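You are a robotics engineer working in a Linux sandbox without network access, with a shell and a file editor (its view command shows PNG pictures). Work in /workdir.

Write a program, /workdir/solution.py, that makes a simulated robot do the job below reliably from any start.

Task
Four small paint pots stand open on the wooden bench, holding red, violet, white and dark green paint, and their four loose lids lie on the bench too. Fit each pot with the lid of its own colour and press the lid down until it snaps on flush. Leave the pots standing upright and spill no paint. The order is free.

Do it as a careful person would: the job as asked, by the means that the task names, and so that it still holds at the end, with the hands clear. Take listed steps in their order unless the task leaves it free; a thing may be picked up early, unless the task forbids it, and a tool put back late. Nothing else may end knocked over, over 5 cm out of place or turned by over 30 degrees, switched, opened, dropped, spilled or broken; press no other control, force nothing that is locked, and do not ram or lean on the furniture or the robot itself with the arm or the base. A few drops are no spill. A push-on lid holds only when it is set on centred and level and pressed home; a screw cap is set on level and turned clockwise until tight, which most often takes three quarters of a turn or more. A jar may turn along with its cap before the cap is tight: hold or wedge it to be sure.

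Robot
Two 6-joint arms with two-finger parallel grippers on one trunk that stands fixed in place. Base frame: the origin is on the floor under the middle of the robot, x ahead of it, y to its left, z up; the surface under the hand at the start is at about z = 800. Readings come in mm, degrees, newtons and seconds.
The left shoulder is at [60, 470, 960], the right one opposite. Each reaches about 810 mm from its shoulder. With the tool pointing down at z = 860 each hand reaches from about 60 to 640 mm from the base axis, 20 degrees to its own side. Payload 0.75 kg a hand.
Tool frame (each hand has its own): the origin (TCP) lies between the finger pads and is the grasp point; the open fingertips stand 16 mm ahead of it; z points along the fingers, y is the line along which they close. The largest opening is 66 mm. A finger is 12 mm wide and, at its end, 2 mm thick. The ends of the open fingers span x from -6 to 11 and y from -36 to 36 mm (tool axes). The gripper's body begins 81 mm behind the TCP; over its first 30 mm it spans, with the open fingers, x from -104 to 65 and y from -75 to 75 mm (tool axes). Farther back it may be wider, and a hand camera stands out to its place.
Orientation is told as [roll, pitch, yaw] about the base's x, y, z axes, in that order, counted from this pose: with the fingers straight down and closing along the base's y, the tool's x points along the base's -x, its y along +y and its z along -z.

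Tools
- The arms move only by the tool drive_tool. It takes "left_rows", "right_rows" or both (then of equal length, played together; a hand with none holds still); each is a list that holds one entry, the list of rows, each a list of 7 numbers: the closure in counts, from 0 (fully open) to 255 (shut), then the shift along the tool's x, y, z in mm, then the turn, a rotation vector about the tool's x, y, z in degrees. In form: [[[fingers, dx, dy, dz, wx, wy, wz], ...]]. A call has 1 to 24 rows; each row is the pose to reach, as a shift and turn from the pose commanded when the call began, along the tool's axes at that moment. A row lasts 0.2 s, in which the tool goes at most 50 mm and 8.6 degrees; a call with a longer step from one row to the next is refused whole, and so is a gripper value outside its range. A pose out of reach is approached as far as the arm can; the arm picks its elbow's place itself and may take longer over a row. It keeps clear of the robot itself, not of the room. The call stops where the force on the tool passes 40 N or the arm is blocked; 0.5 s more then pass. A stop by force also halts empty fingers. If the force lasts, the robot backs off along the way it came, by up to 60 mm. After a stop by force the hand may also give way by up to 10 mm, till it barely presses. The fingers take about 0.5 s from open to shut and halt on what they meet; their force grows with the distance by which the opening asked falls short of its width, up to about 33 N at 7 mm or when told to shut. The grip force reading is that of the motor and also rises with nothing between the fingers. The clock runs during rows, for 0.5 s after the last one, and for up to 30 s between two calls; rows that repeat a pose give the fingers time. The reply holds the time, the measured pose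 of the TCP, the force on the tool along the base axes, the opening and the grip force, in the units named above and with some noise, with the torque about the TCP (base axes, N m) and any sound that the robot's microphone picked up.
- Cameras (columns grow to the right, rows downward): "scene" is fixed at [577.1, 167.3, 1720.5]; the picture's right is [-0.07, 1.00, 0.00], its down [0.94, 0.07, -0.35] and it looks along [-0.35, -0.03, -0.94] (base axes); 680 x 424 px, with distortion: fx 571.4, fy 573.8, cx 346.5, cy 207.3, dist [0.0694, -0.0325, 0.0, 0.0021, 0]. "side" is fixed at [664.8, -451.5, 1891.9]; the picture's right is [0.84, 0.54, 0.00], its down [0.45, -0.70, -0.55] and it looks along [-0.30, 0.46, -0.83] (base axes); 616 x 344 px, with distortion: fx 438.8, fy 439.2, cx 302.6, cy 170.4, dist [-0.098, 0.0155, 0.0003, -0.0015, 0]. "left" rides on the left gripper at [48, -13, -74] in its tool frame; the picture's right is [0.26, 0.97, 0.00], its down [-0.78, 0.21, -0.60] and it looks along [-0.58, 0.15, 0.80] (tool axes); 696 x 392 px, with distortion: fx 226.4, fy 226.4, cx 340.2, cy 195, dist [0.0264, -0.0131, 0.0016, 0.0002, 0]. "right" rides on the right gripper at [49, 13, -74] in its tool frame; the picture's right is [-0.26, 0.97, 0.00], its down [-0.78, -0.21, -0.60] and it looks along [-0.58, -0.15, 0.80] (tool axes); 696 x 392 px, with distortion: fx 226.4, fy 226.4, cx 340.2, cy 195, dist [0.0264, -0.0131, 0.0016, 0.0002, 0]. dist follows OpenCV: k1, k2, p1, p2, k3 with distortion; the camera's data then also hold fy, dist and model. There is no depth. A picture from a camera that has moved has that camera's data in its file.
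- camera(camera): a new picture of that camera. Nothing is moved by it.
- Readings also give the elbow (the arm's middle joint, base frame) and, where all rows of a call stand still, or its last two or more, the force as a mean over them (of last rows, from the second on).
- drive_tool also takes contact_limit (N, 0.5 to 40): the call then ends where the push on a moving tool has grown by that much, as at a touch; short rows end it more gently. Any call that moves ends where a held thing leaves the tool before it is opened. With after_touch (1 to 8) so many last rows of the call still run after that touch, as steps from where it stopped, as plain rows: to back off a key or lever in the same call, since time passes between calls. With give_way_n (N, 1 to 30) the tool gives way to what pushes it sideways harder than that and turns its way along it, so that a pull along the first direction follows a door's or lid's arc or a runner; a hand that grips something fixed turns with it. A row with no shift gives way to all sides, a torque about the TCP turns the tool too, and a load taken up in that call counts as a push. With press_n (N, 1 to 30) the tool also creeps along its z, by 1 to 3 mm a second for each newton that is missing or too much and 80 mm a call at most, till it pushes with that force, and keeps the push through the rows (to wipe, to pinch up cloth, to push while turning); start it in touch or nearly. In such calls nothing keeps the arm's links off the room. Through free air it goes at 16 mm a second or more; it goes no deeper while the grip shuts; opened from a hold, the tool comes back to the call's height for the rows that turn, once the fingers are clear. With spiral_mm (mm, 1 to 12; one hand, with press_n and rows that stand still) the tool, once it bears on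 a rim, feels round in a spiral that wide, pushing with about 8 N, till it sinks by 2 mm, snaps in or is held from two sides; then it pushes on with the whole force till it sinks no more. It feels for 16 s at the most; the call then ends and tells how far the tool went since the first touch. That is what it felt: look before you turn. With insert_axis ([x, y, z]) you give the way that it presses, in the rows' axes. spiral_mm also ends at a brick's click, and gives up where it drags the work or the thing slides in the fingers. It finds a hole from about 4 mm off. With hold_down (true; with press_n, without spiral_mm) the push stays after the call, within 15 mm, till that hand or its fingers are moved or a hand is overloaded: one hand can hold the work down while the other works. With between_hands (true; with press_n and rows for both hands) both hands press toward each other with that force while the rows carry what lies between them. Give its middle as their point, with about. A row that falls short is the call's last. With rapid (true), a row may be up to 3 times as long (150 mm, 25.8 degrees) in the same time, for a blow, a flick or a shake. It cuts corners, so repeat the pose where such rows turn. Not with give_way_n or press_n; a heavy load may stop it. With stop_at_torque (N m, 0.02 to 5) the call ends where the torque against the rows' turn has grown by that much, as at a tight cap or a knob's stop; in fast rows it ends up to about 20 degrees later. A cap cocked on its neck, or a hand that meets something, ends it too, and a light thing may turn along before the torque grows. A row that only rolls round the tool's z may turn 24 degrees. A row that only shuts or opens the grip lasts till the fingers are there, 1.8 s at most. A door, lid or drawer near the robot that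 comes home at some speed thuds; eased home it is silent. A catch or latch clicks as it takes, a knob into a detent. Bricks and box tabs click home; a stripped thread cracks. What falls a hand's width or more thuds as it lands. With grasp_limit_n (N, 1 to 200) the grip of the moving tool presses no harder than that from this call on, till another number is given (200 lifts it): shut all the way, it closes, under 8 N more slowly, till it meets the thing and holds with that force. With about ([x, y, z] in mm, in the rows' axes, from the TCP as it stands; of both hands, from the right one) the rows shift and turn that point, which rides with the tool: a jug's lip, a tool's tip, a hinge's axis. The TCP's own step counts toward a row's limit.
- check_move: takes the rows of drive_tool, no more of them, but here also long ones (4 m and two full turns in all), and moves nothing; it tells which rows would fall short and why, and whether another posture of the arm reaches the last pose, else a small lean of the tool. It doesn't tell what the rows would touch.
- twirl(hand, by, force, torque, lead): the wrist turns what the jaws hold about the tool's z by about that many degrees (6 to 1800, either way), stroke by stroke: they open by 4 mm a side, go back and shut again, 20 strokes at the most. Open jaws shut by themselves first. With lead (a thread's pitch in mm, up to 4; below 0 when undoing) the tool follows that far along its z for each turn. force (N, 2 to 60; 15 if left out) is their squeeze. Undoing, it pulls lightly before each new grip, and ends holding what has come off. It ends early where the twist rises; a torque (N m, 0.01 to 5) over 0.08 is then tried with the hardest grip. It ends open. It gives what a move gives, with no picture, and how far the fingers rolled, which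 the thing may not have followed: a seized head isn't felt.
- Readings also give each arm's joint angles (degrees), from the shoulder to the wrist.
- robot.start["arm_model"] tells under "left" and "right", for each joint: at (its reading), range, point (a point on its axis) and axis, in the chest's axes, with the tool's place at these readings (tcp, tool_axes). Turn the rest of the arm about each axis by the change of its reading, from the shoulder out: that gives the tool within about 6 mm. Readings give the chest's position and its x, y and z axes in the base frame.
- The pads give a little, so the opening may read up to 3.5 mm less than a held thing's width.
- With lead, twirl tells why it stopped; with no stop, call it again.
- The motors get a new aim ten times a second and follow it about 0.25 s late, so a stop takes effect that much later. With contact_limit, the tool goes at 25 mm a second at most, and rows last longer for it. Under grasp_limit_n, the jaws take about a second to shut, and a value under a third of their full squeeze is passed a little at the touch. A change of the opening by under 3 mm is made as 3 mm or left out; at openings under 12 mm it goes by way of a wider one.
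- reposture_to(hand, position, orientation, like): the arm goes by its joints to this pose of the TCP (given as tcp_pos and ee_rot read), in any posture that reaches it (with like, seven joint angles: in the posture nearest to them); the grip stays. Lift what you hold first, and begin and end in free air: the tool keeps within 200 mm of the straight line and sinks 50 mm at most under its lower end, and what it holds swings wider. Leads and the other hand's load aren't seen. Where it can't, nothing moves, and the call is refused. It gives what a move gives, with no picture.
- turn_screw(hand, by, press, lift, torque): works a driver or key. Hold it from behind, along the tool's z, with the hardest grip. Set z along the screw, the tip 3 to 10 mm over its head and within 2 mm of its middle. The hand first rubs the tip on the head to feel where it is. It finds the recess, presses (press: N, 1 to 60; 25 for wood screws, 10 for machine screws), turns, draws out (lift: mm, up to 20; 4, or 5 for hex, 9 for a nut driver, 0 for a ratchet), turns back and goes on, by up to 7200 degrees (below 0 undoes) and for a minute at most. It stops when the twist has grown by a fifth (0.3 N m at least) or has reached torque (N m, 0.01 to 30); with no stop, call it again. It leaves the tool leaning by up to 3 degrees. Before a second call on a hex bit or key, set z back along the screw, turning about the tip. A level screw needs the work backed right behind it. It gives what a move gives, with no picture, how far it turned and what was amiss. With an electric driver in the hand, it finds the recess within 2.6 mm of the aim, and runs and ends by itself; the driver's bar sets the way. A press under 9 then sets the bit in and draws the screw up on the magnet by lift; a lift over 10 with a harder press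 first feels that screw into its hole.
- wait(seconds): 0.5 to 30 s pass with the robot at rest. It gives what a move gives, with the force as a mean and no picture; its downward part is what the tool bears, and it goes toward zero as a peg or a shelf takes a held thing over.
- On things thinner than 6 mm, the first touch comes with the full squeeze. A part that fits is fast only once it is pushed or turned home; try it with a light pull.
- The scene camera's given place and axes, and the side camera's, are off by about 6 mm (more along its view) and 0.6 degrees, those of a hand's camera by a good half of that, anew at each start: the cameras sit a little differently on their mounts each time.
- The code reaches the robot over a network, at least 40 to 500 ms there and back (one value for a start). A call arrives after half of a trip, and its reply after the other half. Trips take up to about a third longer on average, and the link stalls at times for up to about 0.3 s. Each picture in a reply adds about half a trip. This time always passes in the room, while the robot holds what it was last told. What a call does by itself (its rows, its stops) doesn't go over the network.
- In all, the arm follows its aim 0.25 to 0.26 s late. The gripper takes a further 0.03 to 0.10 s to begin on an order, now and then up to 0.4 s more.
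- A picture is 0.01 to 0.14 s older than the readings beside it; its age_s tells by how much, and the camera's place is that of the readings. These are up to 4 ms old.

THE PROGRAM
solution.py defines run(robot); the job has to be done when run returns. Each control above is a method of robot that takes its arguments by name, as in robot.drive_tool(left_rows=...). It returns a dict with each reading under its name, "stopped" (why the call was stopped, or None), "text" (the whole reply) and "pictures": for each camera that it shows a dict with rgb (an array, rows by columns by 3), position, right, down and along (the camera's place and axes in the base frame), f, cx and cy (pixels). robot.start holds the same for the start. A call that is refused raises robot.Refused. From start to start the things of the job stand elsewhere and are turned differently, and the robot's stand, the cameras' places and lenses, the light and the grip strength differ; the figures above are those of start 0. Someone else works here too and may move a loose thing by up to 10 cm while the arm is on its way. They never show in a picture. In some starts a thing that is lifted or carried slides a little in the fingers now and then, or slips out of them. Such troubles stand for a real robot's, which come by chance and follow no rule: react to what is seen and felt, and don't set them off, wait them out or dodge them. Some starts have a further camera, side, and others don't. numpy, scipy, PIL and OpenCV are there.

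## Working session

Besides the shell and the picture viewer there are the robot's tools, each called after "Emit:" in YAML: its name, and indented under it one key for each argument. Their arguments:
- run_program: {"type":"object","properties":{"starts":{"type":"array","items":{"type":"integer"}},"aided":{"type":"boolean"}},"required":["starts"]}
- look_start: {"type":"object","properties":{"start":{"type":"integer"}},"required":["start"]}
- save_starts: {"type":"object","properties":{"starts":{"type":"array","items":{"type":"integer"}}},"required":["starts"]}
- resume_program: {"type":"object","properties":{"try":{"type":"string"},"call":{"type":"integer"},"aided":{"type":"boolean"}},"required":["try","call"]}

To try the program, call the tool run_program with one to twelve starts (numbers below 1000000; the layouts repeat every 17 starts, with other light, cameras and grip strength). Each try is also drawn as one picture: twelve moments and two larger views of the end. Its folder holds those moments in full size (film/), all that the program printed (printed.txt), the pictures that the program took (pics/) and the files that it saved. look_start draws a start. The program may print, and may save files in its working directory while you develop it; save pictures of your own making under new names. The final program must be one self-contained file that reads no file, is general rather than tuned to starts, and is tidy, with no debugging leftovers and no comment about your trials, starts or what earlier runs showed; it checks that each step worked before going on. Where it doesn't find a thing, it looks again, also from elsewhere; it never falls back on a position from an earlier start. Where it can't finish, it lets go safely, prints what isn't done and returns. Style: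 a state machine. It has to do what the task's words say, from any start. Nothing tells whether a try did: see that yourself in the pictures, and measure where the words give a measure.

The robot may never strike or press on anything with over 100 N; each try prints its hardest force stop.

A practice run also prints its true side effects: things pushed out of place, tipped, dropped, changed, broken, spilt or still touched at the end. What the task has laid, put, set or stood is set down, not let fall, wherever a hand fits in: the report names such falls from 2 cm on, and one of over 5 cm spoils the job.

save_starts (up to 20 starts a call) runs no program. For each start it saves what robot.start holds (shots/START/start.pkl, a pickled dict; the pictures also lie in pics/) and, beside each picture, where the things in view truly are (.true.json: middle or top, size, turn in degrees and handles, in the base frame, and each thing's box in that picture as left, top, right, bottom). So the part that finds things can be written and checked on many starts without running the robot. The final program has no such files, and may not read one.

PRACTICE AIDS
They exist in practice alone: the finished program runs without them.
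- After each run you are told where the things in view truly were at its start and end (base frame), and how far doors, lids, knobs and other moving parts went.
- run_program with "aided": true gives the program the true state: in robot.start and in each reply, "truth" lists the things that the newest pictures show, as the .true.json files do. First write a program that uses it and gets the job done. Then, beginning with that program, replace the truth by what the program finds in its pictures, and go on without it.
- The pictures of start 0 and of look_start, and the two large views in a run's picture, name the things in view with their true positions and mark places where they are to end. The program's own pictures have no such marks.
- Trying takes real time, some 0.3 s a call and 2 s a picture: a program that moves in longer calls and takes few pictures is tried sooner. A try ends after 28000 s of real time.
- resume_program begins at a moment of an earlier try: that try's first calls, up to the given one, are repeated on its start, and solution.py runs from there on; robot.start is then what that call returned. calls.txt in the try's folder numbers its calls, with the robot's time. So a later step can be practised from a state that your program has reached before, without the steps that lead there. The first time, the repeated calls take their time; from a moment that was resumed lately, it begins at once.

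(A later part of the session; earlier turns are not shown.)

Emit:
run_program:
  starts: [0,2]
  aided: true

```text
start 0: the program ran to its end; ended at 174 s after 115 calls; force stops 0; side effects: none; picture: runs/017_start0/film.png
truly, at the start (base frame, mm): red paint pot middle [411.0, 381.0, 830.0], turned -138.0 degrees; violet paint pot middle [467.0, 197.0, 830.0], turned 81.0 degrees; white paint pot middle [472.0, 10.0, 830.0], turned 154.0 degrees; dark green paint pot middle [460.0, -117.0, 830.0], turned -94.0 degrees; white pot lid middle [370.0, -90.0, 804.0], turned -90.0 degrees; dark green pot lid middle [370.0, 30.0, 804.0], turned -90.0 degrees; red pot lid middle [370.0, 150.0, 804.0], turned -90.0 degrees; violet pot lid middle [370.0, 270.0, 804.0], turned -90.0 degrees; agate burnisher middle [518.0, -210.0, 806.0], turned 90.0 degrees; fine brush middle [436.0, 242.0, 803.0], turned -105.0 degrees; varnish brush middle [547.0, -223.0, 806.0], turned 90.0 degrees; bole brush middle [575.0, -220.0, 805.0], turned 90.0 degrees; finished olive panel middle [615.0, -15.0, 809.0], turned -92.0 degrees; flat gesso brush middle [625.0, -220.0, 808.0], turned 90.0 degrees; gilded panel middle [615.0, 125.0, 809.0], turned -89.0 degrees; gesso lid middle [725.0, -140.0, 858.0], turned -90.0 degrees
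truly, at the end (base frame, mm): red paint pot middle [411.0, 381.0, 830.0], turned -138.0 degrees; violet paint pot middle [467.0, 197.0, 830.0], turned 81.0 degrees; white paint pot middle [472.0, 10.0, 830.0], turned 154.0 degrees; dark green paint pot middle [460.0, -117.0, 830.0], turned -94.0 degrees; agate burnisher middle [518.0, -210.0, 806.0], turned 90.0 degrees; varnish brush middle [547.0, -223.0, 806.0], turned 90.0 degrees; white pot lid middle [370.0, -90.0, 804.0], turned -90.0 degrees; bole brush middle [575.0, -220.0, 805.0], turned 90.0 degrees; flat gesso brush middle [625.0, -220.0, 808.0], turned 90.0 degrees; finished olive panel middle [615.0, -15.0, 809.0], turned -92.0 degrees; dark green pot lid middle [370.0, 30.0, 804.0], turned -90.0 degrees; gesso lid middle [725.0, -140.0, 858.0], turned -90.0 degrees; red bole lid middle [720.0, -235.0, 848.0], turned -90.0 degrees; gesso tub middle [725.0, -140.0, 830.0], turned -90.0 degrees; sanding block middle [570.0, -390.0, 815.0], turned 0.0 degrees; red bole jar middle [720.0, -235.0, 825.0], turned -90.0 degrees
1row dq [0.02 0.05 0.1  0.11 0.17 0.47] dp [0.43 0.43 0.22] sd p [0.34 0.49 0.23] 
   F [  7.   0.   6.   8.   6.  -9. -10.  14. -14.   7.   6.   1.   2.   1. -11.  14.] 
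   el [0.02 0.11 0.14 0.31 0.16 0.23 0.18 0.25 0.13 0.03 0.07 0.09 0.01 0.1  0.26 0.16]
1+2 dq [0.02 0.05 0.18 0.11 0.21 0.64] dp [0.22 0.33 0.89] sd p [0.24 0.42 1.22] 
   F [ 11. -10. -12.   2.  14.  -1.   5.  15.  15.   0.  -8. -16. -16.   6.   1.   3.] 
   el [ 0.24  0.27  0.07  0.03  0.11  0.11  0.2   0.35  0.53  0.53  0.66  0.08 -0.   -0.07  0.01  0.04]
1+8 dq [0.03 0.05 0.18 0.12 0.19 0.61] dp [0.38 0.27 0.55] sd p [0.26 0.2  0.46] 
   F [  4.  10.   2.  -9.   4.  12.  -9.   2.  -6.  12.  11. -10.  -4.   1.  -5.  -5.] 
   el [ 0.05 -0.16  0.24  0.17  0.04  0.06  0.07  0.07 -0.06  0.35  0.07  0.   -0.    0.01 -0.01 -0.13]
6slow dq [0.03 0.04 0.14 0.14 0.18 0.49] dp [0.5  0.35 0.65] sd p [0.42 0.28 0.99] 
   F [-16.  -9.   9.   1.   9.   7.   8.   8.   4.   9.   7.  -0. -15.  14.   2. -11.] 
   el [-0.1  -0.14 -0.23 -0.13 -0.18 -0.1  -0.02  0.09  0.01  0.12 -0.21 -0.11  0.06  0.28  0.28  0.55]
raw dq [0.02 0.03 0.15 0.06 0.22 0.65] dp [0.3  0.27 0.54] sd p [0.22 0.26 0.69] 
   F [  8.  -5.  14. -13.  10.  14.  14.  11.   3.   9.  -4.  -2. -14.   2.  -9.  -6.] 
   el [0.09 0.16 0.56 0.35 0.38 0.39 0.53 0.58 0.59 0.59 0.59 0.68 0.39 0.34 0.33 0.26]
rapid dq [0.02 0.05 0.13 0.07 0.22 0.59] dp [0.58 0.23 0.86] sd p [0.54 0.16 1.05] 
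   F [-16.   9. -14.   5.  -4.  -4. -18. -19.  -6.  -5.  11.  -9.   6.  -3.  -8.   1.] 
   el [ 0.06  0.24  0.24  0.22  0.11 -0.28 -0.35 -0.44 -0.51 -0.54 -0.41 -0.32 -0.41 -0.32 -0.32 -0.37]
repo dq [0.02 0.05 0.11 0.13 0.25 0.51] dp [0.57 0.4  0.47] sd p [0.36 0.31 0.53] 
   F [ 10. -14.  -5.   1.  -6.  -5.  -8.  11.  13. -12.  13.   2.   1. -10.   4.   2.] 
   el [ 0.2   0.05 -0.04  0.09 -0.04  0.   -0.01  0.19  0.28  0.19  0.28  0.03  0.05  0.08  0.09  0.14]

start 2: the program ran to its end; ended at 175 s after 115 calls; force stops 0; side effects: none; picture: runs/017_start2/film.png
truly, at the start (base frame, mm): red paint pot middle [466.0, 331.0, 830.0], turned 89.0 degrees; violet paint pot middle [453.0, 77.0, 830.0], turned -90.0 degrees; white paint pot middle [451.0, -81.0, 830.0], turned 18.0 degrees; dark green paint pot middle [423.0, -256.0, 830.0], turned -3.0 degrees; violet pot lid middle [370.0, 220.0, 804.0], turned -90.0 degrees; white pot lid middle [370.0, -140.0, 804.0], turned -90.0 degrees; red pot lid middle [370.0, 100.0, 804.0], turned -90.0 degrees; dark green pot lid middle [370.0, -20.0, 804.0], turned -90.0 degrees; fine brush middle [490.0, 34.0, 803.0], turned 85.0 degrees; agate burnisher middle [518.0, -260.0, 806.0], turned 90.0 degrees; gessoed panel middle [615.0, 215.0, 809.0], turned -91.0 degrees; varnish brush middle [547.0, -273.0, 806.0], turned 90.0 degrees; gilded panel middle [615.0, 75.0, 809.0], turned -89.0 degrees; bole brush middle [575.0, -270.0, 805.0], turned 90.0 degrees; bare lime panel middle [615.0, 355.0, 809.0], turned -88.0 degrees; finished olive panel middle [615.0, -65.0, 809.0], turned -92.0 degrees
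truly, at the end (base frame, mm): red paint pot middle [466.0, 331.0, 830.0], turned 89.0 degrees; violet paint pot middle [453.0, 77.0, 830.0], turned -90.0 degrees; white paint pot middle [451.0, -81.0, 830.0], turned 18.0 degrees; dark green paint pot middle [423.0, -256.0, 830.0], turned -3.0 degrees; white pot lid middle [370.0, -140.0, 804.0], turned -90.0 degrees; agate burnisher middle [518.0, -260.0, 806.0], turned 90.0 degrees; varnish brush middle [547.0, -273.0, 806.0], turned 90.0 degrees; dark green pot lid middle [370.0, -20.0, 804.0], turned -90.0 degrees; bole brush middle [575.0, -270.0, 805.0], turned 90.0 degrees; finished olive panel middle [615.0, -65.0, 809.0], turned -92.0 degrees; fine brush middle [490.0, 34.0, 803.0], turned 85.0 degrees; flat gesso brush middle [625.0, -270.0, 808.0], turned 90.0 degrees; gesso lid middle [725.0, -190.0, 858.0], turned -90.0 degrees; gesso tub middle [725.0, -190.0, 830.0], turned -90.0 degrees; red pot lid middle [370.0, 100.0, 804.0], turned -90.0 degrees; gilded panel middle [615.0, 75.0, 809.0], turned -89.0 degrees
truly, parts that move: water mister trigger turns from 0 (shut) to 20 (open) degrees: -0 at the start, -0 to -0 on the way, -0 at the end
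1row dq [0.03 0.06 0.17 0.1  0.25 0.56] dp [0.65 0.46 0.6 ] sd p [0.92 0.35 1.35] 
   F [ 4.  4. 18. 17. -1. 21. -1.  2. -6.  6. 12. 19. -7.  4.  1.  1.] 
   el [-0.01  0.03  0.08  0.48  0.4   0.81  0.81  0.7   0.66  0.79  0.79  0.92  1.1   0.88  0.93  1.02]
1+2 dq [0.02 0.04 0.07 0.09 0.18 0.53] dp [0.57 0.3  0.35] sd p [0.43 0.3  0.87] 
   F [  9.   7.  20.  20.  -3.   3.  -5.   2.   7.   0.  -5. -13.  -1.  11.  -4.  -8.] 
   el [0.96 1.05 1.21 1.21 1.21 1.15 1.21 1.17 1.08 1.04 1.08 1.1  1.07 1.02 0.88 0.87]
1+8 dq [0.02 0.06 0.14 0.11 0.16 0.74] dp [0.25 0.26 0.6 ] sd p [0.23 0.21 0.82] 
   F [  8.  -9.  -3.  -8.   3.  -6. -12.   1.  11.   3.  15.  -2.   3.  -8.  -5. -11.] 
   el [0.89 0.89 0.81 0.8  0.62 0.63 0.64 0.43 0.59 0.92 0.88 0.99 0.85 0.89 0.79 0.64]
6slow dq [0.02 0.03 0.07 0.08 0.16 0.44] dp [0.47 0.32 0.32] sd p [0.36 0.28 0.77] 
   F [-19.  -8.   8.  14.   7.   6. -18.  -0.  -6.   5.  -1.   9.  15.   9.   4.  -3.] 
   el [0.34 0.49 0.58 0.67 0.72 0.77 0.83 0.78 0.77 0.7  0.73 0.93 0.97 1.06 1.   1.09]
raw dq [0.03 0.04 0.12 0.08 0.17 0.46] dp [0.45 0.27 0.62] sd p [0.53 0.28 1.27] 
   F [-12.   1. -11. -17. -12.  14.  -6.  15.   8.  18.  -3.  -2. -14.  -9. -17. -11.] 
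   el [1.09 0.98 0.87 0.85 0.68 0.77 0.82 1.1  1.25 1.33 1.38 1.39 1.45 1.36 1.18 1.1 ]
rapid dq [0.02 0.03 0.07 0.12 0.21 0.64] dp [0.49 0.31 0.33] sd p [0.44 0.22 0.4 ] 
   F [-20.  -7.  -0.  -7.  -6.   6.   7. -12. -12.  -6.  -6.  17.   3.   2.  -5.   8.] 
   el [0.92 0.86 0.81 0.81 0.82 0.88 1.01 0.88 0.89 0.85 0.84 0.95 1.04 0.91 0.94 0.9 ]
repo dq [0.02 0.04 0.1  0.13 0.18 0.61] dp [0.47 0.43 0.32] sd p [0.4  0.26 0.49] 
   F [ -5. -12.  -5.   2.  -7.  -0. -11. -12.   6.  -7.   6. -12.  -1.  -7.   7.  13.] 
   el [0.94 0.95 0.99 0.92 0.96 1.07 0.96 0.7  0.75 0.83 0.79 0.71 0.75 0.75 0.7  0.83]
```

```bash
cd /workdir; ls -la . src dev runs; wc -l src/*.py; cat src/a_geom.py
```

```text
.:
total 56
drwxr-xr-x  8 agent agent  4096 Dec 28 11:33 .
drwxr-xr-x 22 root  root   4096 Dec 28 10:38 ..
drwxr-xr-x  2 agent agent  4096 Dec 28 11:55 dev
drwxr-xr-x  2 agent agent  4096 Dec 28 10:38 pics
drwxr-xr-x 25 agent agent  4096 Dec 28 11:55 runs
drwxr-xr-x 33 agent agent  4096 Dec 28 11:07 shots
-rw-r--r--  1 agent agent 21255 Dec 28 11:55 solution.py
drwxr-xr-x  2 agent agent  4096 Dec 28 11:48 src
drwxr-xr-x  3 agent agent  4096 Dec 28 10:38 start0

dev:
total 148
drwxr-xr-x 2 agent agent 4096 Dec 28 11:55 .
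drwxr-xr-x 8 agent agent 4096 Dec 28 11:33 ..
-rw-r--r-- 1 agent agent 4163 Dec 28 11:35 ba.py
-rw-r--r-- 1 agent agent  882 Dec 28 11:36 ba2.py
-rw-r--r-- 1 agent agent 1418 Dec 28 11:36 ba3.py
-rw-r--r-- 1 agent agent 2313 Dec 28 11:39 ba4.py
-rw-r--r-- 1 agent agent  897 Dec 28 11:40 ba5.py
-rw-r--r-- 1 agent agent  670 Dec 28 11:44 ba6.py
-rw-r--r-- 1 agent agent 2820 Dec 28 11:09 base.py
-rw-r--r-- 1 agent agent 2510 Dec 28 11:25 cal1.py
-rw-r--r-- 1 agent agent 1595 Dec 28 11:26 cal2.py
-rw-r--r-- 1 agent agent  679 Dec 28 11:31 crop1.py
-rw-r--r-- 1 agent agent  638 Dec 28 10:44 e1.py
-rw-r--r-- 1 agent agent  530 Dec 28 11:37 e10.py
-rw-r--r-- 1 agent agent  843 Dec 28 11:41 e11.py
-rw-r--r-- 1 agent agent 1969 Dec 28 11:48 e12.py
-rw-r--r-- 1 agent agent  906 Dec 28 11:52 e13.py
-rw-r--r-- 1 agent agent 1377 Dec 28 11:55 e14.py
-rw-r--r-- 1 agent agent  842 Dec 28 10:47 e2.py
-rw-r--r-- 1 agent agent 1035 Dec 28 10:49 e3.py
-rw-r--r-- 1 agent agent  741 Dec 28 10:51 e4.py
-rw-r--r-- 1 agent agent 1060 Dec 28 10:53 e5.py
-rw-r--r-- 1 agent agent  846 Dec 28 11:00 e6.py
-rw-r--r-- 1 agent agent 1037 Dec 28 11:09 e7.py
-rw-r--r-- 1 agent agent  899 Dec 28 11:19 e8.py
-rw-r--r-- 1 agent agent 1890 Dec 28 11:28 e9.py
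-rw-r--r-- 1 agent agent 1073 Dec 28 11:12 kin.py
-rw-r--r-- 1 agent agent 8672 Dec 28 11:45 lay.pkl
-rw-r--r-- 1 agent agent  874 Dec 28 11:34 lib.py
-rw-r--r-- 1 agent agent  631 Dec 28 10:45 mont.py
-rw-r--r-- 1 agent agent  694 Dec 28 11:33 t1.py
-rw-r--r-- 1 agent agent 1094 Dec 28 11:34 t2.py
-rw-r--r-- 1 agent agent  895 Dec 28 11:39 t3.py
-rw-r--r-- 1 agent agent 1763 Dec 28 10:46 vis0.py

runs:
total 100
drwxr-xr-x 25 agent agent 4096 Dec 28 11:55 .
drwxr-xr-x  8 agent agent 4096 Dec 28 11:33 ..
drwxr-xr-x  4 agent agent 4096 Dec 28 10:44 002_start0
drwxr-xr-x  4 agent agent 4096 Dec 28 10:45 003_start0
drwxr-xr-x  4 agent agent 4096 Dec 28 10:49 004_start0
drwxr-xr-x  4 agent agent 4096 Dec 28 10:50 005_start0
drwxr-xr-x  4 agent agent 4096 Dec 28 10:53 006_start0
drwxr-xr-x  3 agent agent 4096 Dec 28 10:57 007_start0
drwxr-xr-x  3 agent agent 4096 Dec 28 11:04 008_start0
drwxr-xr-x  4 agent agent 4096 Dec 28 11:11 010_start0
drwxr-xr-x  4 agent agent 4096 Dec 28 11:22 011_start0
drwxr-xr-x  4 agent agent 4096 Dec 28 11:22 011_start2
drwxr-xr-x  4 agent agent 4096 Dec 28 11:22 011_start4
drwxr-xr-x  4 agent agent 4096 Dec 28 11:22 011_start5
drwxr-xr-x  4 agent agent 4096 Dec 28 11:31 012_start0
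drwxr-xr-x  4 agent agent 4096 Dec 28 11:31 012_start10
drwxr-xr-x  4 agent agent 4096 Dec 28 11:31 012_start6
drwxr-xr-x  4 agent agent 4096 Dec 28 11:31 012_start7
drwxr-xr-x  4 agent agent 4096 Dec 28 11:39 013_start0
drwxr-xr-x  4 agent agent 4096 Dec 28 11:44 014_start0
drwxr-xr-x  4 agent agent 4096 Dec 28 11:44 014_start2
drwxr-xr-x  4 agent agent 4096 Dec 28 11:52 015_start0
drwxr-xr-x  4 agent agent 4096 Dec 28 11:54 016_start0
drwxr-xr-x  4 agent agent 4096 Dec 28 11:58 017_start0
drwxr-xr-x  4 agent agent 4096 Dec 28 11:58 017_start2

src:
total 32
drwxr-xr-x 2 agent agent 4096 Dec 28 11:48 .
drwxr-xr-x 8 agent agent 4096 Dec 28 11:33 ..
-rw-r--r-- 1 agent agent 6578 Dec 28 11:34 a_geom.py
-rw-r--r-- 1 agent agent 8106 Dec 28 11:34 b_cam.py
-rw-r--r-- 1 agent agent 5194 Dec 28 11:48 d_arm.py
  167 src/a_geom.py
  150 src/b_cam.py
  102 src/d_arm.py
  419 total
"""Fit four paint pots with their own lids and press each lid home.

Lengths are in mm, angles in degrees, forces in N; a pose is a 4 x 4 matrix in the base frame.
"""
from dataclasses import dataclass, field
from itertools import product

import cv2
import numpy as np
from scipy import ndimage
from scipy.spatial.transform import Rotation

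COLOURS = ("red", "violet", "white", "dark green")
HANDS = ("left", "right")

# The bench and the things on it. Pots and lids are rounded squares (superellipses).
BENCH_Z = 800.0
BENCH_AREA = (270.0, 650.0, -420.0, 520.0)  # x and y range in which things are looked for
SQUARENESS = 3.2
LID_RADIUS, LID_HEIGHT = 27.0, 7.0
POT_RADIUS, POT_HEIGHT = 24.5, 60.0
LID_OVERLAP = 4.0  # how far a closed lid reaches down over the rim

# The gripper, in the tool's frame.
TIP_Z = 16.0
FULL_OPENING = 66.0
FINGER = ((16, -5, 7, 3), (0, -9, 11, 10), (-20, -16, 17, 19), (-45, -24, 24, 27), (-62, -28, 28, 30))  # z, x from, x to, thickness
BODY = (((-25, 25), (-78, 78), (-110, -70)), ((35, 66), (-32, 32), (-100, -55)), ((-104, -25), (-28, 28), (-125, -75)))

UP = np.array([0.0, 0.0, 1.0])
TOOL_DOWN = np.diag([-1.0, 1.0, -1.0])


# ---------------------------------------------------------------- geometry

def turn(*vector):
    """Rotation matrix of a rotation vector."""
    return Rotation.from_rotvec(vector, degrees=True).as_matrix()


def turn_vector(matrix):
    return Rotation.from_matrix(matrix).as_rotvec(degrees=True)


def pose(position=(0, 0, 0), rotation=np.eye(3)):
    matrix = np.eye(4)
    matrix[:3, :3], matrix[:3, 3] = rotation, position
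    return matrix


def flat_pose(x, y, z, yaw):
    return pose((x, y, z), turn(0, 0, yaw))


def shifted(matrix, shift):
    return pose(shift) @ matrix


def inverse(matrix):
    return np.linalg.inv(matrix)


def carry(matrix, points):
    """Points given in a pose's frame, told in the frame of that pose."""
    return points @ matrix[:3, :3].T + matrix[:3, 3]


def pose_gap(start, goal):
    """Shift and turn (base axes) that lead from one pose to another."""
    return np.r_[goal[:3, 3] - start[:3, 3], turn_vector(goal[:3, :3] @ start[:3, :3].T)]


def yaw_of(matrix):
    return np.degrees(np.arctan2(matrix[1, 0], matrix[0, 0]))


def tilt_of(matrix):
    return np.degrees(np.arccos(np.clip(matrix[2, 2], -1, 1)))


def square_angle(angle):
    """An angle reduced to -45..45: a square looks the same every quarter turn."""
    return (angle + 45) % 90 - 45


def attitude(azimuth, lean):
    """Tool rotation: fingers down, leaning about their closing line towards the azimuth."""
    return turn(0, 0, azimuth) @ turn(0, -lean, 0) @ TOOL_DOWN


def outline(radius, count=96):
    """Points and outward normals of a rounded square in the plane z = 0."""
    angle = (np.arange(count) + 0.5) * 2 * np.pi / count
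    way = np.stack([np.cos(angle), np.sin(angle), 0 * angle], 1)
    points = radius * way / (np.abs(way) ** SQUARENESS).sum(1, keepdims=True) ** (1 / SQUARENESS)
    normals = np.sign(way) * np.abs(way) ** (SQUARENESS - 1)
    return points, normals / np.linalg.norm(normals, axis=1, keepdims=True)


def finger_points(side, opening):
    """Corners of one finger (side 1 or -1) in the tool's frame."""
    return np.array([(x, side * (opening / 2 + y), z)
                     for z, x0, x1, thickness in FINGER for x in (x0, x1) for y in (0, thickness)], float)


def robust_fit(residuals, start, spread, scale, rounds=6):
    """Gauss-Newton fit with Cauchy weights and a prior of the given spread about zero."""
    values = np.array(start, float)
    spread = np.asarray(spread, float)
    for _ in range(rounds):
        now = residuals(values)
        slopes = np.stack([(residuals(values + step) - now) / 1e-3 for step in np.eye(len(values)) * 1e-3], 1)
        weighted = slopes / (scale ** 2 + now ** 2)[:, None]
        values -= np.linalg.solve(weighted.T @ slopes + np.diag(spread ** -2), weighted.T @ now + values / spread ** 2)
    return values


# ---------------------------------------------------------------- kinematics

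class Chain:
    """The six moving joints of an arm: base, shoulder, elbow, forearm roll, wrist pitch, wrist roll."""

    MOVING = [0, 1, 3, 4, 5, 6]

    def __init__(self, start, hand):
        model = start["arm_model"][hand]
        chest = pose(start["chest position"], np.transpose(start["chest axes"]))
        axes = np.array(model["axis"])[self.MOVING] @ chest[:3, :3].T
        self.axes = axes / np.linalg.norm(axes, axis=1, keepdims=True)
        self.points = carry(chest, np.array(model["point"])[self.MOVING])
        self.origin = np.array(model["at"])[self.MOVING]
        self.limits = np.array(model["range"])[self.MOVING].T
        tool = chest @ pose(model["tcp"], np.transpose(model["tool_axes"]))
        self.tool = pose(tool[:3, 3], turn(*turn_vector(tool[:3, :3])))
        self.skews = [np.cross(np.eye(3), axis) for axis in self.axes]

    def forward(self, joints):
        """Tool pose and Jacobian (per degree) for one set of joint angles or a stack of them."""
        angles = np.radians(np.asarray(joints) - self.origin)
        frame = np.broadcast_to(np.eye(4), angles.shape[:-1] + (4, 4))
        axes, points = [], []
        for k, skew in enumerate(self.skews):
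            axes.append(frame[..., :3, :3] @ self.axes[k])
            points.append(frame[..., :3, :3] @ self.points[k] + frame[..., :3, 3])
            angle = angles[..., k, None, None]
            link = np.zeros(frame.shape)
            link[..., :3, :3] = np.eye(3) + np.sin(angle) * skew + (1 - np.cos(angle)) * (skew @ skew)
            link[..., :3, 3] = self.points[k] - link[..., :3, :3] @ self.points[k]
            link[..., 3, 3] = 1
            frame = frame @ link
        tool = frame @ self.tool
        axes = np.stack(axes, -2)
        levers = np.cross(axes, tool[..., None, :3, 3] - np.stack(points, -2)) * np.pi / 180
        return tool, np.concatenate([levers, axes], -1).swapaxes(-1, -2)

    def approach(self, goal, guess):
        """Joint angles near the guess that bring the tool nearest to the goal, and by how much it misses."""
        joints = np.array(guess, float)
        for _ in range(30):
            tool, jacobian = self.forward(joints)
            gap = pose_gap(tool, goal)
            miss = np.abs(gap).max()
            if miss < 1e-3:
                break
            step = np.linalg.solve(jacobian.T @ jacobian + min(1e-2, 1e-2 * miss) * np.eye(6), jacobian.T @ gap)
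            joints += step * min(1.0, 25 / np.abs(step).max())
        return joints, miss
```

```bash
cd /workdir; cat src/b_cam.py; cat src/d_arm.py
```

```text
# ---------------------------------------------------------------- pictures

class View:
    """A picture with its lens and the pose of its camera."""

    def __init__(self, picture):
        self.rgb = np.ascontiguousarray(picture["rgb"], dtype=np.uint8)
        axes = np.transpose([picture["right"], picture["down"], picture["along"]])
        self.pose = pose(picture["position"], turn(*turn_vector(axes)))
        self.focus = np.array([picture["f"], picture.get("fy", picture["f"])])
        self.centre = np.array([picture["cx"], picture["cy"]])
        self.distortion = np.array(picture.get("dist", [0.0] * 5), float)
        self.free = np.ones(self.rgb.shape[:2], np.uint8)  # where the gripper does not block the view

    def pixels(self, local):
        """Where points given in the camera's frame appear."""
        depth = np.maximum(local[..., 2], 1.0)
        x, y = local[..., 0] / depth, local[..., 1] / depth
        r2 = np.minimum(x * x + y * y, 4.0)
        k1, k2, p1, p2, k3 = self.distortion
        gain = 1 + r2 * (k1 + r2 * (k2 + r2 * k3))
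        bent = [x * gain + 2 * p1 * x * y + p2 * (r2 + 2 * x * x), y * gain + p1 * (r2 + 2 * y * y) + 2 * p2 * x * y]
        return np.stack(bent, -1) * self.focus + self.centre

    def project(self, points):
        return self.pixels(carry(inverse(self.pose), points))

    def rays(self, pixels):
        """Unit rays through pixels, in the camera's frame."""
        lens = np.array([[self.focus[0], 0, self.centre[0]], [0, self.focus[1], self.centre[1]], [0, 0, 1]])
        flat = cv2.undistortPoints(np.reshape(pixels, (-1, 1, 2)).astype(float), lens, self.distortion).reshape(-1, 2)
        rays = np.c_[flat, np.ones(len(flat))]
        return rays / np.linalg.norm(rays, axis=1, keepdims=True)

    def hidden_by(self, solids, margin):
        """Mask of the pixels that convex solids (corner points in the camera's frame) cover."""
        mask = np.zeros(self.free.shape, np.uint8)
        for corners in solids:
            cv2.fillConvexPoly(mask, cv2.convexHull(np.rint(self.pixels(corners)).astype(np.int32)), 1)
        return cv2.dilate(mask, np.ones((2 * margin + 1,) * 2, np.uint8))


def sample(image, pixels):
    """Image values at a grid of pixel positions; zero outside the image."""
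    pixels = np.clip(pixels, -5000, 5000).astype(np.float32)
    return cv2.remap(image, pixels[..., 0], pixels[..., 1], cv2.INTER_LINEAR)


class Calibration:
    """Finds how the tool and its camera truly stand, from features that the hand's pictures share.

    The unknowns are the offset of each joint, its sag under the arm's weight, the camera's seat on the
    gripper and the height of the bench. Features on the bench must meet there; others must have rays that meet.
    """

    SPREAD = np.array([0.01, 1.5, 1.5, 3, 3, 3] + [0.01, 0.5, 0.5, 0.5, 0.5, 0.01] + [0.4] * 3 + [4] * 3 + [1.0])
    PARTNERS = 8
    MATCHES_PER_PAIR = 120

    def __init__(self, chain, seat):
        self.chain = chain
        self.read_seat = seat
        self.values = np.zeros(len(self.SPREAD))
        self.views = []
        self.pairs = np.zeros((0, 2), int)
        self.rays = np.zeros((0, 2, 3))
        self.detector = cv2.SIFT_create(1500, contrastThreshold=0.012, edgeThreshold=8)

    def joint_error(self, joints, values):
        weight_lever = self.chain.forward(joints)[1][..., 2, :] / 7
        return values[:6] + values[6:12] * weight_lever

    def tool(self, joints, values=None):
        """True pose of the tool at joint readings, with the bench at BENCH_Z."""
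        values = self.values if values is None else values
        return shifted(self.chain.forward(joints + self.joint_error(joints, values))[0], values[18] * UP)

    def joints_for(self, tool, guess):
        """Joint readings at which the tool truly has a pose, or None."""
        true_joints, miss = self.chain.approach(shifted(tool, -self.values[18] * UP), guess)
        if miss > 0.01:
            return None
        joints = true_joints
        for _ in range(3):
            joints = true_joints - self.joint_error(joints, self.values)
        return joints

    def seat(self, values=None):
        values = self.values if values is None else values
        return pose(values[15:18], turn(*values[12:15])) @ self.read_seat

    def add(self, view):
        """Match a new view with the earlier ones that stand nearest and with a few others."""
        spots, looks = self.detector.detectAndCompute(cv2.cvtColor(view.rgb, cv2.COLOR_RGB2GRAY), view.free)
        small = [k for k, spot in enumerate(spots) if spot.size < 12]
        if len(small) < 10:
            return
        view.spots = view.rays(np.array([spots[k].pt for k in small]) - 0.25)  # SIFT tells a quarter pixel too much
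        view.looks = np.sqrt(looks[small] / looks[small].sum(1, keepdims=True))
        order = np.argsort([np.linalg.norm(pose_gap(view.pose, old.pose) * [1, 1, 1, 2, 2, 2]) for old in self.views])
        picks = np.unique(np.geomspace(1, max(len(order), 1), self.PARTNERS).astype(int)) - 1
        for k in order if len(order) <= self.PARTNERS else order[picks]:
            old = self.views[k]
            likeness = view.looks @ old.looks.T
            best = likeness.argmax(1)
            second, first = np.sqrt(np.maximum(2 - 2 * np.partition(likeness, -2, 1)[:, -2:], 1e-9)).T
            moved = np.linalg.norm(view.spots - old.spots[best], axis=1) > 0.01
            good = np.flatnonzero((likeness.argmax(0)[best] == np.arange(len(best))) & (first < 0.75 * second) & moved)
            good = good[np.argsort(first[good])][:self.MATCHES_PER_PAIR]
            self.pairs = np.r_[self.pairs, np.tile([len(self.views), k], (len(good), 1))]
            self.rays = np.r_[self.rays, np.stack([view.spots[good], old.spots[best[good]]], 1)]
        self.views.append(view)

    def lines(self, values, which):
        """Origins and directions of both rays of the chosen matches."""
        cameras = (self.tool(np.array([view.joints for view in self.views]), values) @ self.seat(values))[self.pairs[which]]
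        return cameras[..., :3, 3], np.einsum("npij,npj->npi", cameras[..., :3, :3], self.rays[which])

    def misses(self, values, which):
        """By how many pixels the rays of matches pass each other."""
        origins, ways = self.lines(values, which)
        across = np.cross((origins[:, 1] - origins[:, 0])[:, None], ways)
        return (across[:, 0] * ways[:, 1]).sum(1) / np.sqrt((across ** 2).sum((1, 2)) + 1e-3) * self.views[0].focus[0]

    def bench_misses(self, values, which):
        """By how many pixels the rays of matches part along their base line where they reach the bench."""
        origins, ways = self.lines(values, which)
        lengths = (BENCH_Z - origins[..., 2]) / np.minimum(ways[..., 2], -0.1)
        landings = origins + ways * lengths[..., None]
        along = np.cross(np.cross(origins[:, 1] - origins[:, 0], ways[:, 0]), UP)
        along /= np.linalg.norm(along, axis=1, keepdims=True) + 1e-9
        seen = np.linalg.norm(np.cross(ways, along[:, None]), axis=2) + 1e-3
        return ((landings[:, 1] - landings[:, 0]) * along).sum(1) / np.linalg.norm(lengths / seen, axis=1) * self.views[0].focus[0]

    def refine(self, scales=(0.4,)):
        """Fit the unknowns at ever finer pixel scales; gives the share of the matches that agree."""
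        every = np.arange(len(self.pairs))
        if len(every) < 100:
            return 0.0
        for scale in scales:
            meeting = every[np.abs(self.misses(self.values, every)) < 6 * scale]
            steep = self.lines(self.values, meeting)[1][..., 2].max(1) < -0.45
            on_bench = meeting[steep & (np.abs(self.bench_misses(self.values, meeting)) < 4 * scale)]
            self.values = robust_fit(lambda v: np.r_[self.misses(v, meeting), self.bench_misses(v, on_bench)],
                                     self.values, self.SPREAD, scale, rounds=3)
        for view in self.views:
            view.pose = self.tool(view.joints) @ self.seat()
        return np.mean(np.abs(self.misses(self.values, every)) < 0.5)


# ---------------------------------------------------------------- moving an arm

class Setback(Exception):
    """A step did not go as it should; the arm is at rest."""


class Arm:
    """One arm, steered joint by joint.

    Friction keeps a joint still as long as its aim leads it by an amount within a band. To move, the aim
    leads by the band's edge; to stay, by its middle. The edges are learned from every move.
    """

    ROW_SHIFT, ROW_TURN, CALL_ROWS = 25.0, 7.0, 24

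    def __init__(self, robot, hand):
        self.robot, self.hand = robot, hand
        self.side = 1 if hand == "left" else -1
        self.chain = Chain(robot.start, hand)
        self.calibration = Calibration(self.chain, inverse(self.chain.tool) @ View(robot.start["pictures"][hand]).pose)
        self.edges = np.array([[-0.2, -2.1, -1.2, -0.2, -0.35, -0.25], [0.2, -0.2, 0.0, 0.2, 0.4, 0.25]])
        self.closure = 0
        self.snapped = False
        self.read(robot.start)
        self.aim = self.joints

    def read(self, reply):
        rotation = Rotation.from_euler("xyz", reply[self.hand + "_ee_rot"], degrees=True).as_matrix() @ TOOL_DOWN
        rough = np.array(reply[self.hand + "_joint angles"])[Chain.MOVING]
        self.joints = self.chain.approach(pose(reply[self.hand + "_tcp_pos"], rotation), rough)[0]
        self.opening = reply[self.hand + "_gripper_width"]
        self.force = np.array(reply[self.hand + "_contact_force"])
        self.snapped |= any("heard" in line and "snap" in line for line in reply["text"].splitlines())

    @property
    def tool(self):
        return self.calibration.tool(self.joints)

    def load(self, joints):
        """How a posture scales each joint's band: the shoulder's grows with the reach."""
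        tool = self.chain.forward(joints)[0]
        scale = np.ones(6)
        scale[1] = np.linalg.norm((carry(tool, np.array([0, 0, -100.0])) - self.chain.points[1])[:2]) / 420
        return scale

    def lead(self, joints, way):
        """By how much the aims have to lead for a way of -1 (down), 0 (still) or 1 (up) in each joint."""
        low, high = self.edges * self.load(joints)
        return (low + high) / 2 + (high - low) / 2 * way

    def send(self, aims):
        """Drive through joint aims, one a row. False if the robot stopped on the way."""
        for first in range(0, len(aims), self.CALL_ROWS):
            part = aims[first:first + self.CALL_ROWS]
            steps = inverse(self.chain.forward(self.aim)[0]) @ self.chain.forward(np.array(part))[0]
            rows = [[self.closure, *step[:3, 3].tolist(), *turn_vector(step[:3, :3]).tolist()] for step in steps]
            reply = self.robot.drive_tool(**{self.hand + "_rows": [rows]})
            self.read(reply)
            self.aim = self.joints if reply["stopped"] else part[-1]
            if reply["stopped"]:
                return False
        return True

    def rows_between(self, start, end, shift):
        """Joint angles from one posture to another, spaced to fit into rows."""
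        tools = self.chain.forward(np.linspace(start, end, 9))[0]
        gaps = np.array([pose_gap(a, b) for a, b in zip(tools, tools[1:])])
        count = 8 * max(np.linalg.norm(gaps[:, :3], axis=1).max() / shift, np.linalg.norm(gaps[:, 3:], axis=1).max() / self.ROW_TURN)
        return list(np.linspace(start, end, int(count) + 2)[1:])

    def follow(self, postures, shift=ROW_SHIFT):
        """Take the joints through postures and leave them at rest. False if the robot stopped on the way."""
        start = self.joints
        path = [start]
        for posture in postures:
            path += self.rows_between(path[-1], posture, shift)
        ways = [np.clip((b - a) / 0.02, -1, 1) for a, b in zip(path, path[1:])]
        aims = [self.aim]
        for joints, way in zip(path[1:], ways):
            aim = joints + self.lead(joints, way)
            gap = pose_gap(*self.chain.forward(np.array([aims[-1], aim]))[0])
            too_long = np.linalg.norm(gap[:3]) > 45 or np.linalg.norm(gap[3:]) > 8.3
            aims += self.rows_between(aims[-1], aim, self.ROW_SHIFT) if too_long else [aim]
        rest = path[-1] + self.lead(path[-1], 0)
        if not self.send(aims[1:] + [aims[-1]] * 2 + [rest]):
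            return False
        # A joint that went steadily one way at the end shows that edge of its band.
        travel = path[-1] - path[max(len(path) - 4, 0)]
        shown = (aims[-1] - self.joints) / self.load(self.joints)
        for k in np.flatnonzero((np.abs(travel) > 0.5) & (ways[-1] * np.sign(travel) == 1)):
            edge = int(travel[k] > 0)
            self.edges[edge, k] += np.clip(0.5 * (shown[k] - self.edges[edge, k]), -0.4, 0.4)
        return True

    def home(self):
        """Go to the waiting pose beside the work, where the commanded pose becomes exactly known."""
        position = [250.0, self.side * 420.0, 1060.0]
        self.aim = self.chain.approach(pose(position, TOOL_DOWN), [15.0, -10, 100, 0, 90, 15])[0]
        self.read(self.robot.reposture_to(hand=self.hand, position=position, orientation=[0.0, 0.0, 0.0],
                                          like=np.insert(self.aim, 2, 0.0).tolist()))
```

```bash
cd /workdir; cat dev/lib.py; cat dev/e12.py; cat dev/e14.py; cat dev/t2.py
```

```text
import glob,pickle,sys,time
exec(''.join(open(f).read() for f in sorted(glob.glob('/workdir/src/*.py'))))
np.set_printoptions(precision=2,suppress=True,linewidth=200)
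def rpy2R(r): return Rotation.from_euler('xyz',r,degrees=True).as_matrix()@TOOL_DOWN
def mkviews(run,h):
    L=pickle.load(open(f'/workdir/runs/{run}/log.pkl','rb')); st=L['start']; ch=Chain(st,h)
    seat=inverse(ch.tool)@View(st['pictures'][h]).pose
    cal=Calibration(ch,seat); V=[]
    for tag,c,r in L['shots']:
        if c!=h: continue
        v=View(r['pictures'][h]); v.tag=tag; v.read=r['read']; v.truth=r.get('truth')
        v.joints,v.miss=ch.approach(v.pose@inverse(seat),np.array(r['read'][h+'_joint angles'])[ch.MOVING])
        w=r['read'][h+'_gripper_width']
        v.free=1-v.hidden_by([carry(inverse(seat),finger_points(s,w)) for s in (1,-1)],8)
        V.append(v)
    return cal,V,L

np.set_printoptions(precision=2,suppress=True,linewidth=200)
def run(robot):
    A={h:Arm(robot,h) for h in HANDS}
    for a in A.values(): a.home(); print(a.hand,a.joints,a.aim-a.joints)
    Lh=np.array([0,0,12.])
    for h,a in A.items():
        s=a.side
        for (x,y,az,lean) in ((420,300,0,0),(460,150,-20,0),(500,30,-20,32),(450,60,150,-20)):
            T=pose((x,y*s,960),attitude(az*s,lean)); g=[45,30,60,0,70,45+az if lean>=0 else -165]
            q=a.calibration.joints_for(T,g); goal=carry(T,Lh); lever=a.chain.forward(q)[1][2,1]
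            sh=np.eye(6)[1]/lever
            def landing(j):
                j=j.copy()
                for _ in range(2): j+=sh*(goal[2]-carry(a.calibration.tool(j),Lh)[2])
                t=a.calibration.tool(j); return np.r_[(carry(t,Lh)-goal)[:2],pose_gap(T,t)[5]]
            up=a.calibration.joints_for(shifted(T,(-10,10*s,40)),q)
            print('---',h,q,a.follow([up]),a.joints-up)
            a.follow([q+sh*12],8); print('hover',a.joints-q-sh*12,landing(a.joints))
            for stage in (5,0):
                for it in range(6):
                    e=landing(a.joints)
                    if np.hypot(*e[:2])<.35 and abs(e[2])<1: break
                    J=np.stack([(landing(a.joints+np.eye(6)[k]*.1)-e)/.1 for k in (3,4,5)],1); d=np.r_[0,0,0,-np.linalg.solve(J,e)]
                    d[np.abs(d)<[9,9,9,.05,.05,.6]]=0
                    j0=a.joints; back=np.where((d!=0)&(abs(d)<.6),d-np.sign(d)*.7,0)
                    a.follow([j0+back,j0+d] if stage==0 and back.any() else [j0+d],2); print('   want',d,'got',a.joints-j0,landing(a.joints))
                j0=a.joints; z=carry(a.tool,Lh)[2]-goal[2]
                a.follow([j0+sh*(stage-z)],2); print('down',round(z,1),'->',round(carry(a.tool,Lh)[2]-goal[2],1),a.joints-j0,landing(a.joints),a.force)
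            a.read(robot.wait(seconds=2)); print('wait',landing(a.joints),'edges',a.edges.ravel())
            a.follow([up])
        a.home()

np.set_printoptions(precision=2,suppress=True,linewidth=200)
def run(robot):
    A={h:Arm(robot,h) for h in HANDS}
    for a in A.values(): a.home()
    a=A['right']; s=-1
    T=pose((460,150*s,960),attitude(-20*s,0)); q=a.calibration.joints_for(T,[45,30,60,0,70,45]); a.follow([q])
    j0=a.joints; aim0=a.aim.copy(); p0=a.tool; u=np.r_[(p0[:2,3]-[60,470*s]),0]; u/=np.linalg.norm(u); v=np.cross(UP,u); B=np.array([u,v,UP])
    E=np.eye(6)
    def rep(aim):
        t=a.chain.forward(aim)[0]; a.aim=aim
        a.read(robot.reposture_to(hand='right',position=t[:3,3].tolist(),orientation=Rotation.from_matrix(t[:3,:3]@TOOL_DOWN).as_euler('xyz',degrees=True).tolist()))
    def raw(d,**k):
        a.read(robot.drive_tool(right_rows=[[[0,0,0,0,0,0,d]]*3],**k))
    for name,f in (('1row',lambda d:a.send([a.aim+E[5]*d])),('1+2',lambda d:a.send([a.aim+E[5]*d]*3)),('1+8',lambda d:a.send([a.aim+E[5]*d]*9)),('6slow',lambda d:a.send([a.aim+E[5]*d*k/6 for k in range(1,7)])),
                   ('raw',raw),('rapid',lambda d:raw(d,rapid=True)),('repo',lambda d:rep(a.aim+E[5]*d))):
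        Q=[];P=[];F=[]
        for i in range(16): f((-1)**i); Q.append(a.joints-j0); P.append(B@(a.tool-p0)[:3,3]); F.append(B@a.force)
        print(name,'dq',np.diff(Q,axis=0).std(0),'dp',np.diff(P,axis=0).std(0),'sd p',np.std(P,0),'\n   F',np.array(F)[:,0].round(0),'\n   el',np.array(Q)[:,2])
from lib import *
ims=[]
for run in sys.argv[1:]:
  for h in HANDS:
    cal,V,L=mkviews(run,h); t=time.time()
    print(np.array([v.joints-np.array(v.read[h+'_joint angles'])[cal.chain.MOVING] for v in V]).std(0),max(v.miss for v in V))
    for k,v in enumerate(V[:8]): cal.add(v)
    ev=np.arange(len(cal.pairs))
    for sc in (4,2,1,.4,.3):
        m=ev[abs(cal.misses(cal.values,ev))<6*sc]
        cal.values=robust_fit(lambda v:cal.misses(v,m),cal.values,cal.SPREAD,sc,3)
    print(run,h,cal.values)
    o,w=cal.lines(cal.values,m); n=np.cross(w[:,0],w[:,1]); s=(np.cross(o[:,1]-o[:,0],w[:,1])*n).sum(1)/(n*n).sum(1); P=o[:,0]+w[:,0]*s[:,None]
    ok=(np.linalg.norm(n,axis=1)>.12)&(abs(P[:,2]-800)<30)&(abs(cal.misses(cal.values,m))<.6); P=P[ok]
    im=np.zeros((240,1000,3),np.uint8); cv2.line(im,(0,120),(1000,120),(0,0,255))
    for p in P:
        cv2.circle(im,(int(p[0]-250),int(120-(p[2]-800)*4)),1,(255,255,255),-1); cv2.circle(im,(int(750+(p[1]-(220 if h=='left' else -130))*.6),int(120-(p[2]-800)*4)),1,(0,255,255),-1)
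    ims.append(im)
cv2.imwrite('/tmp/c.png',np.vstack(ims))
```

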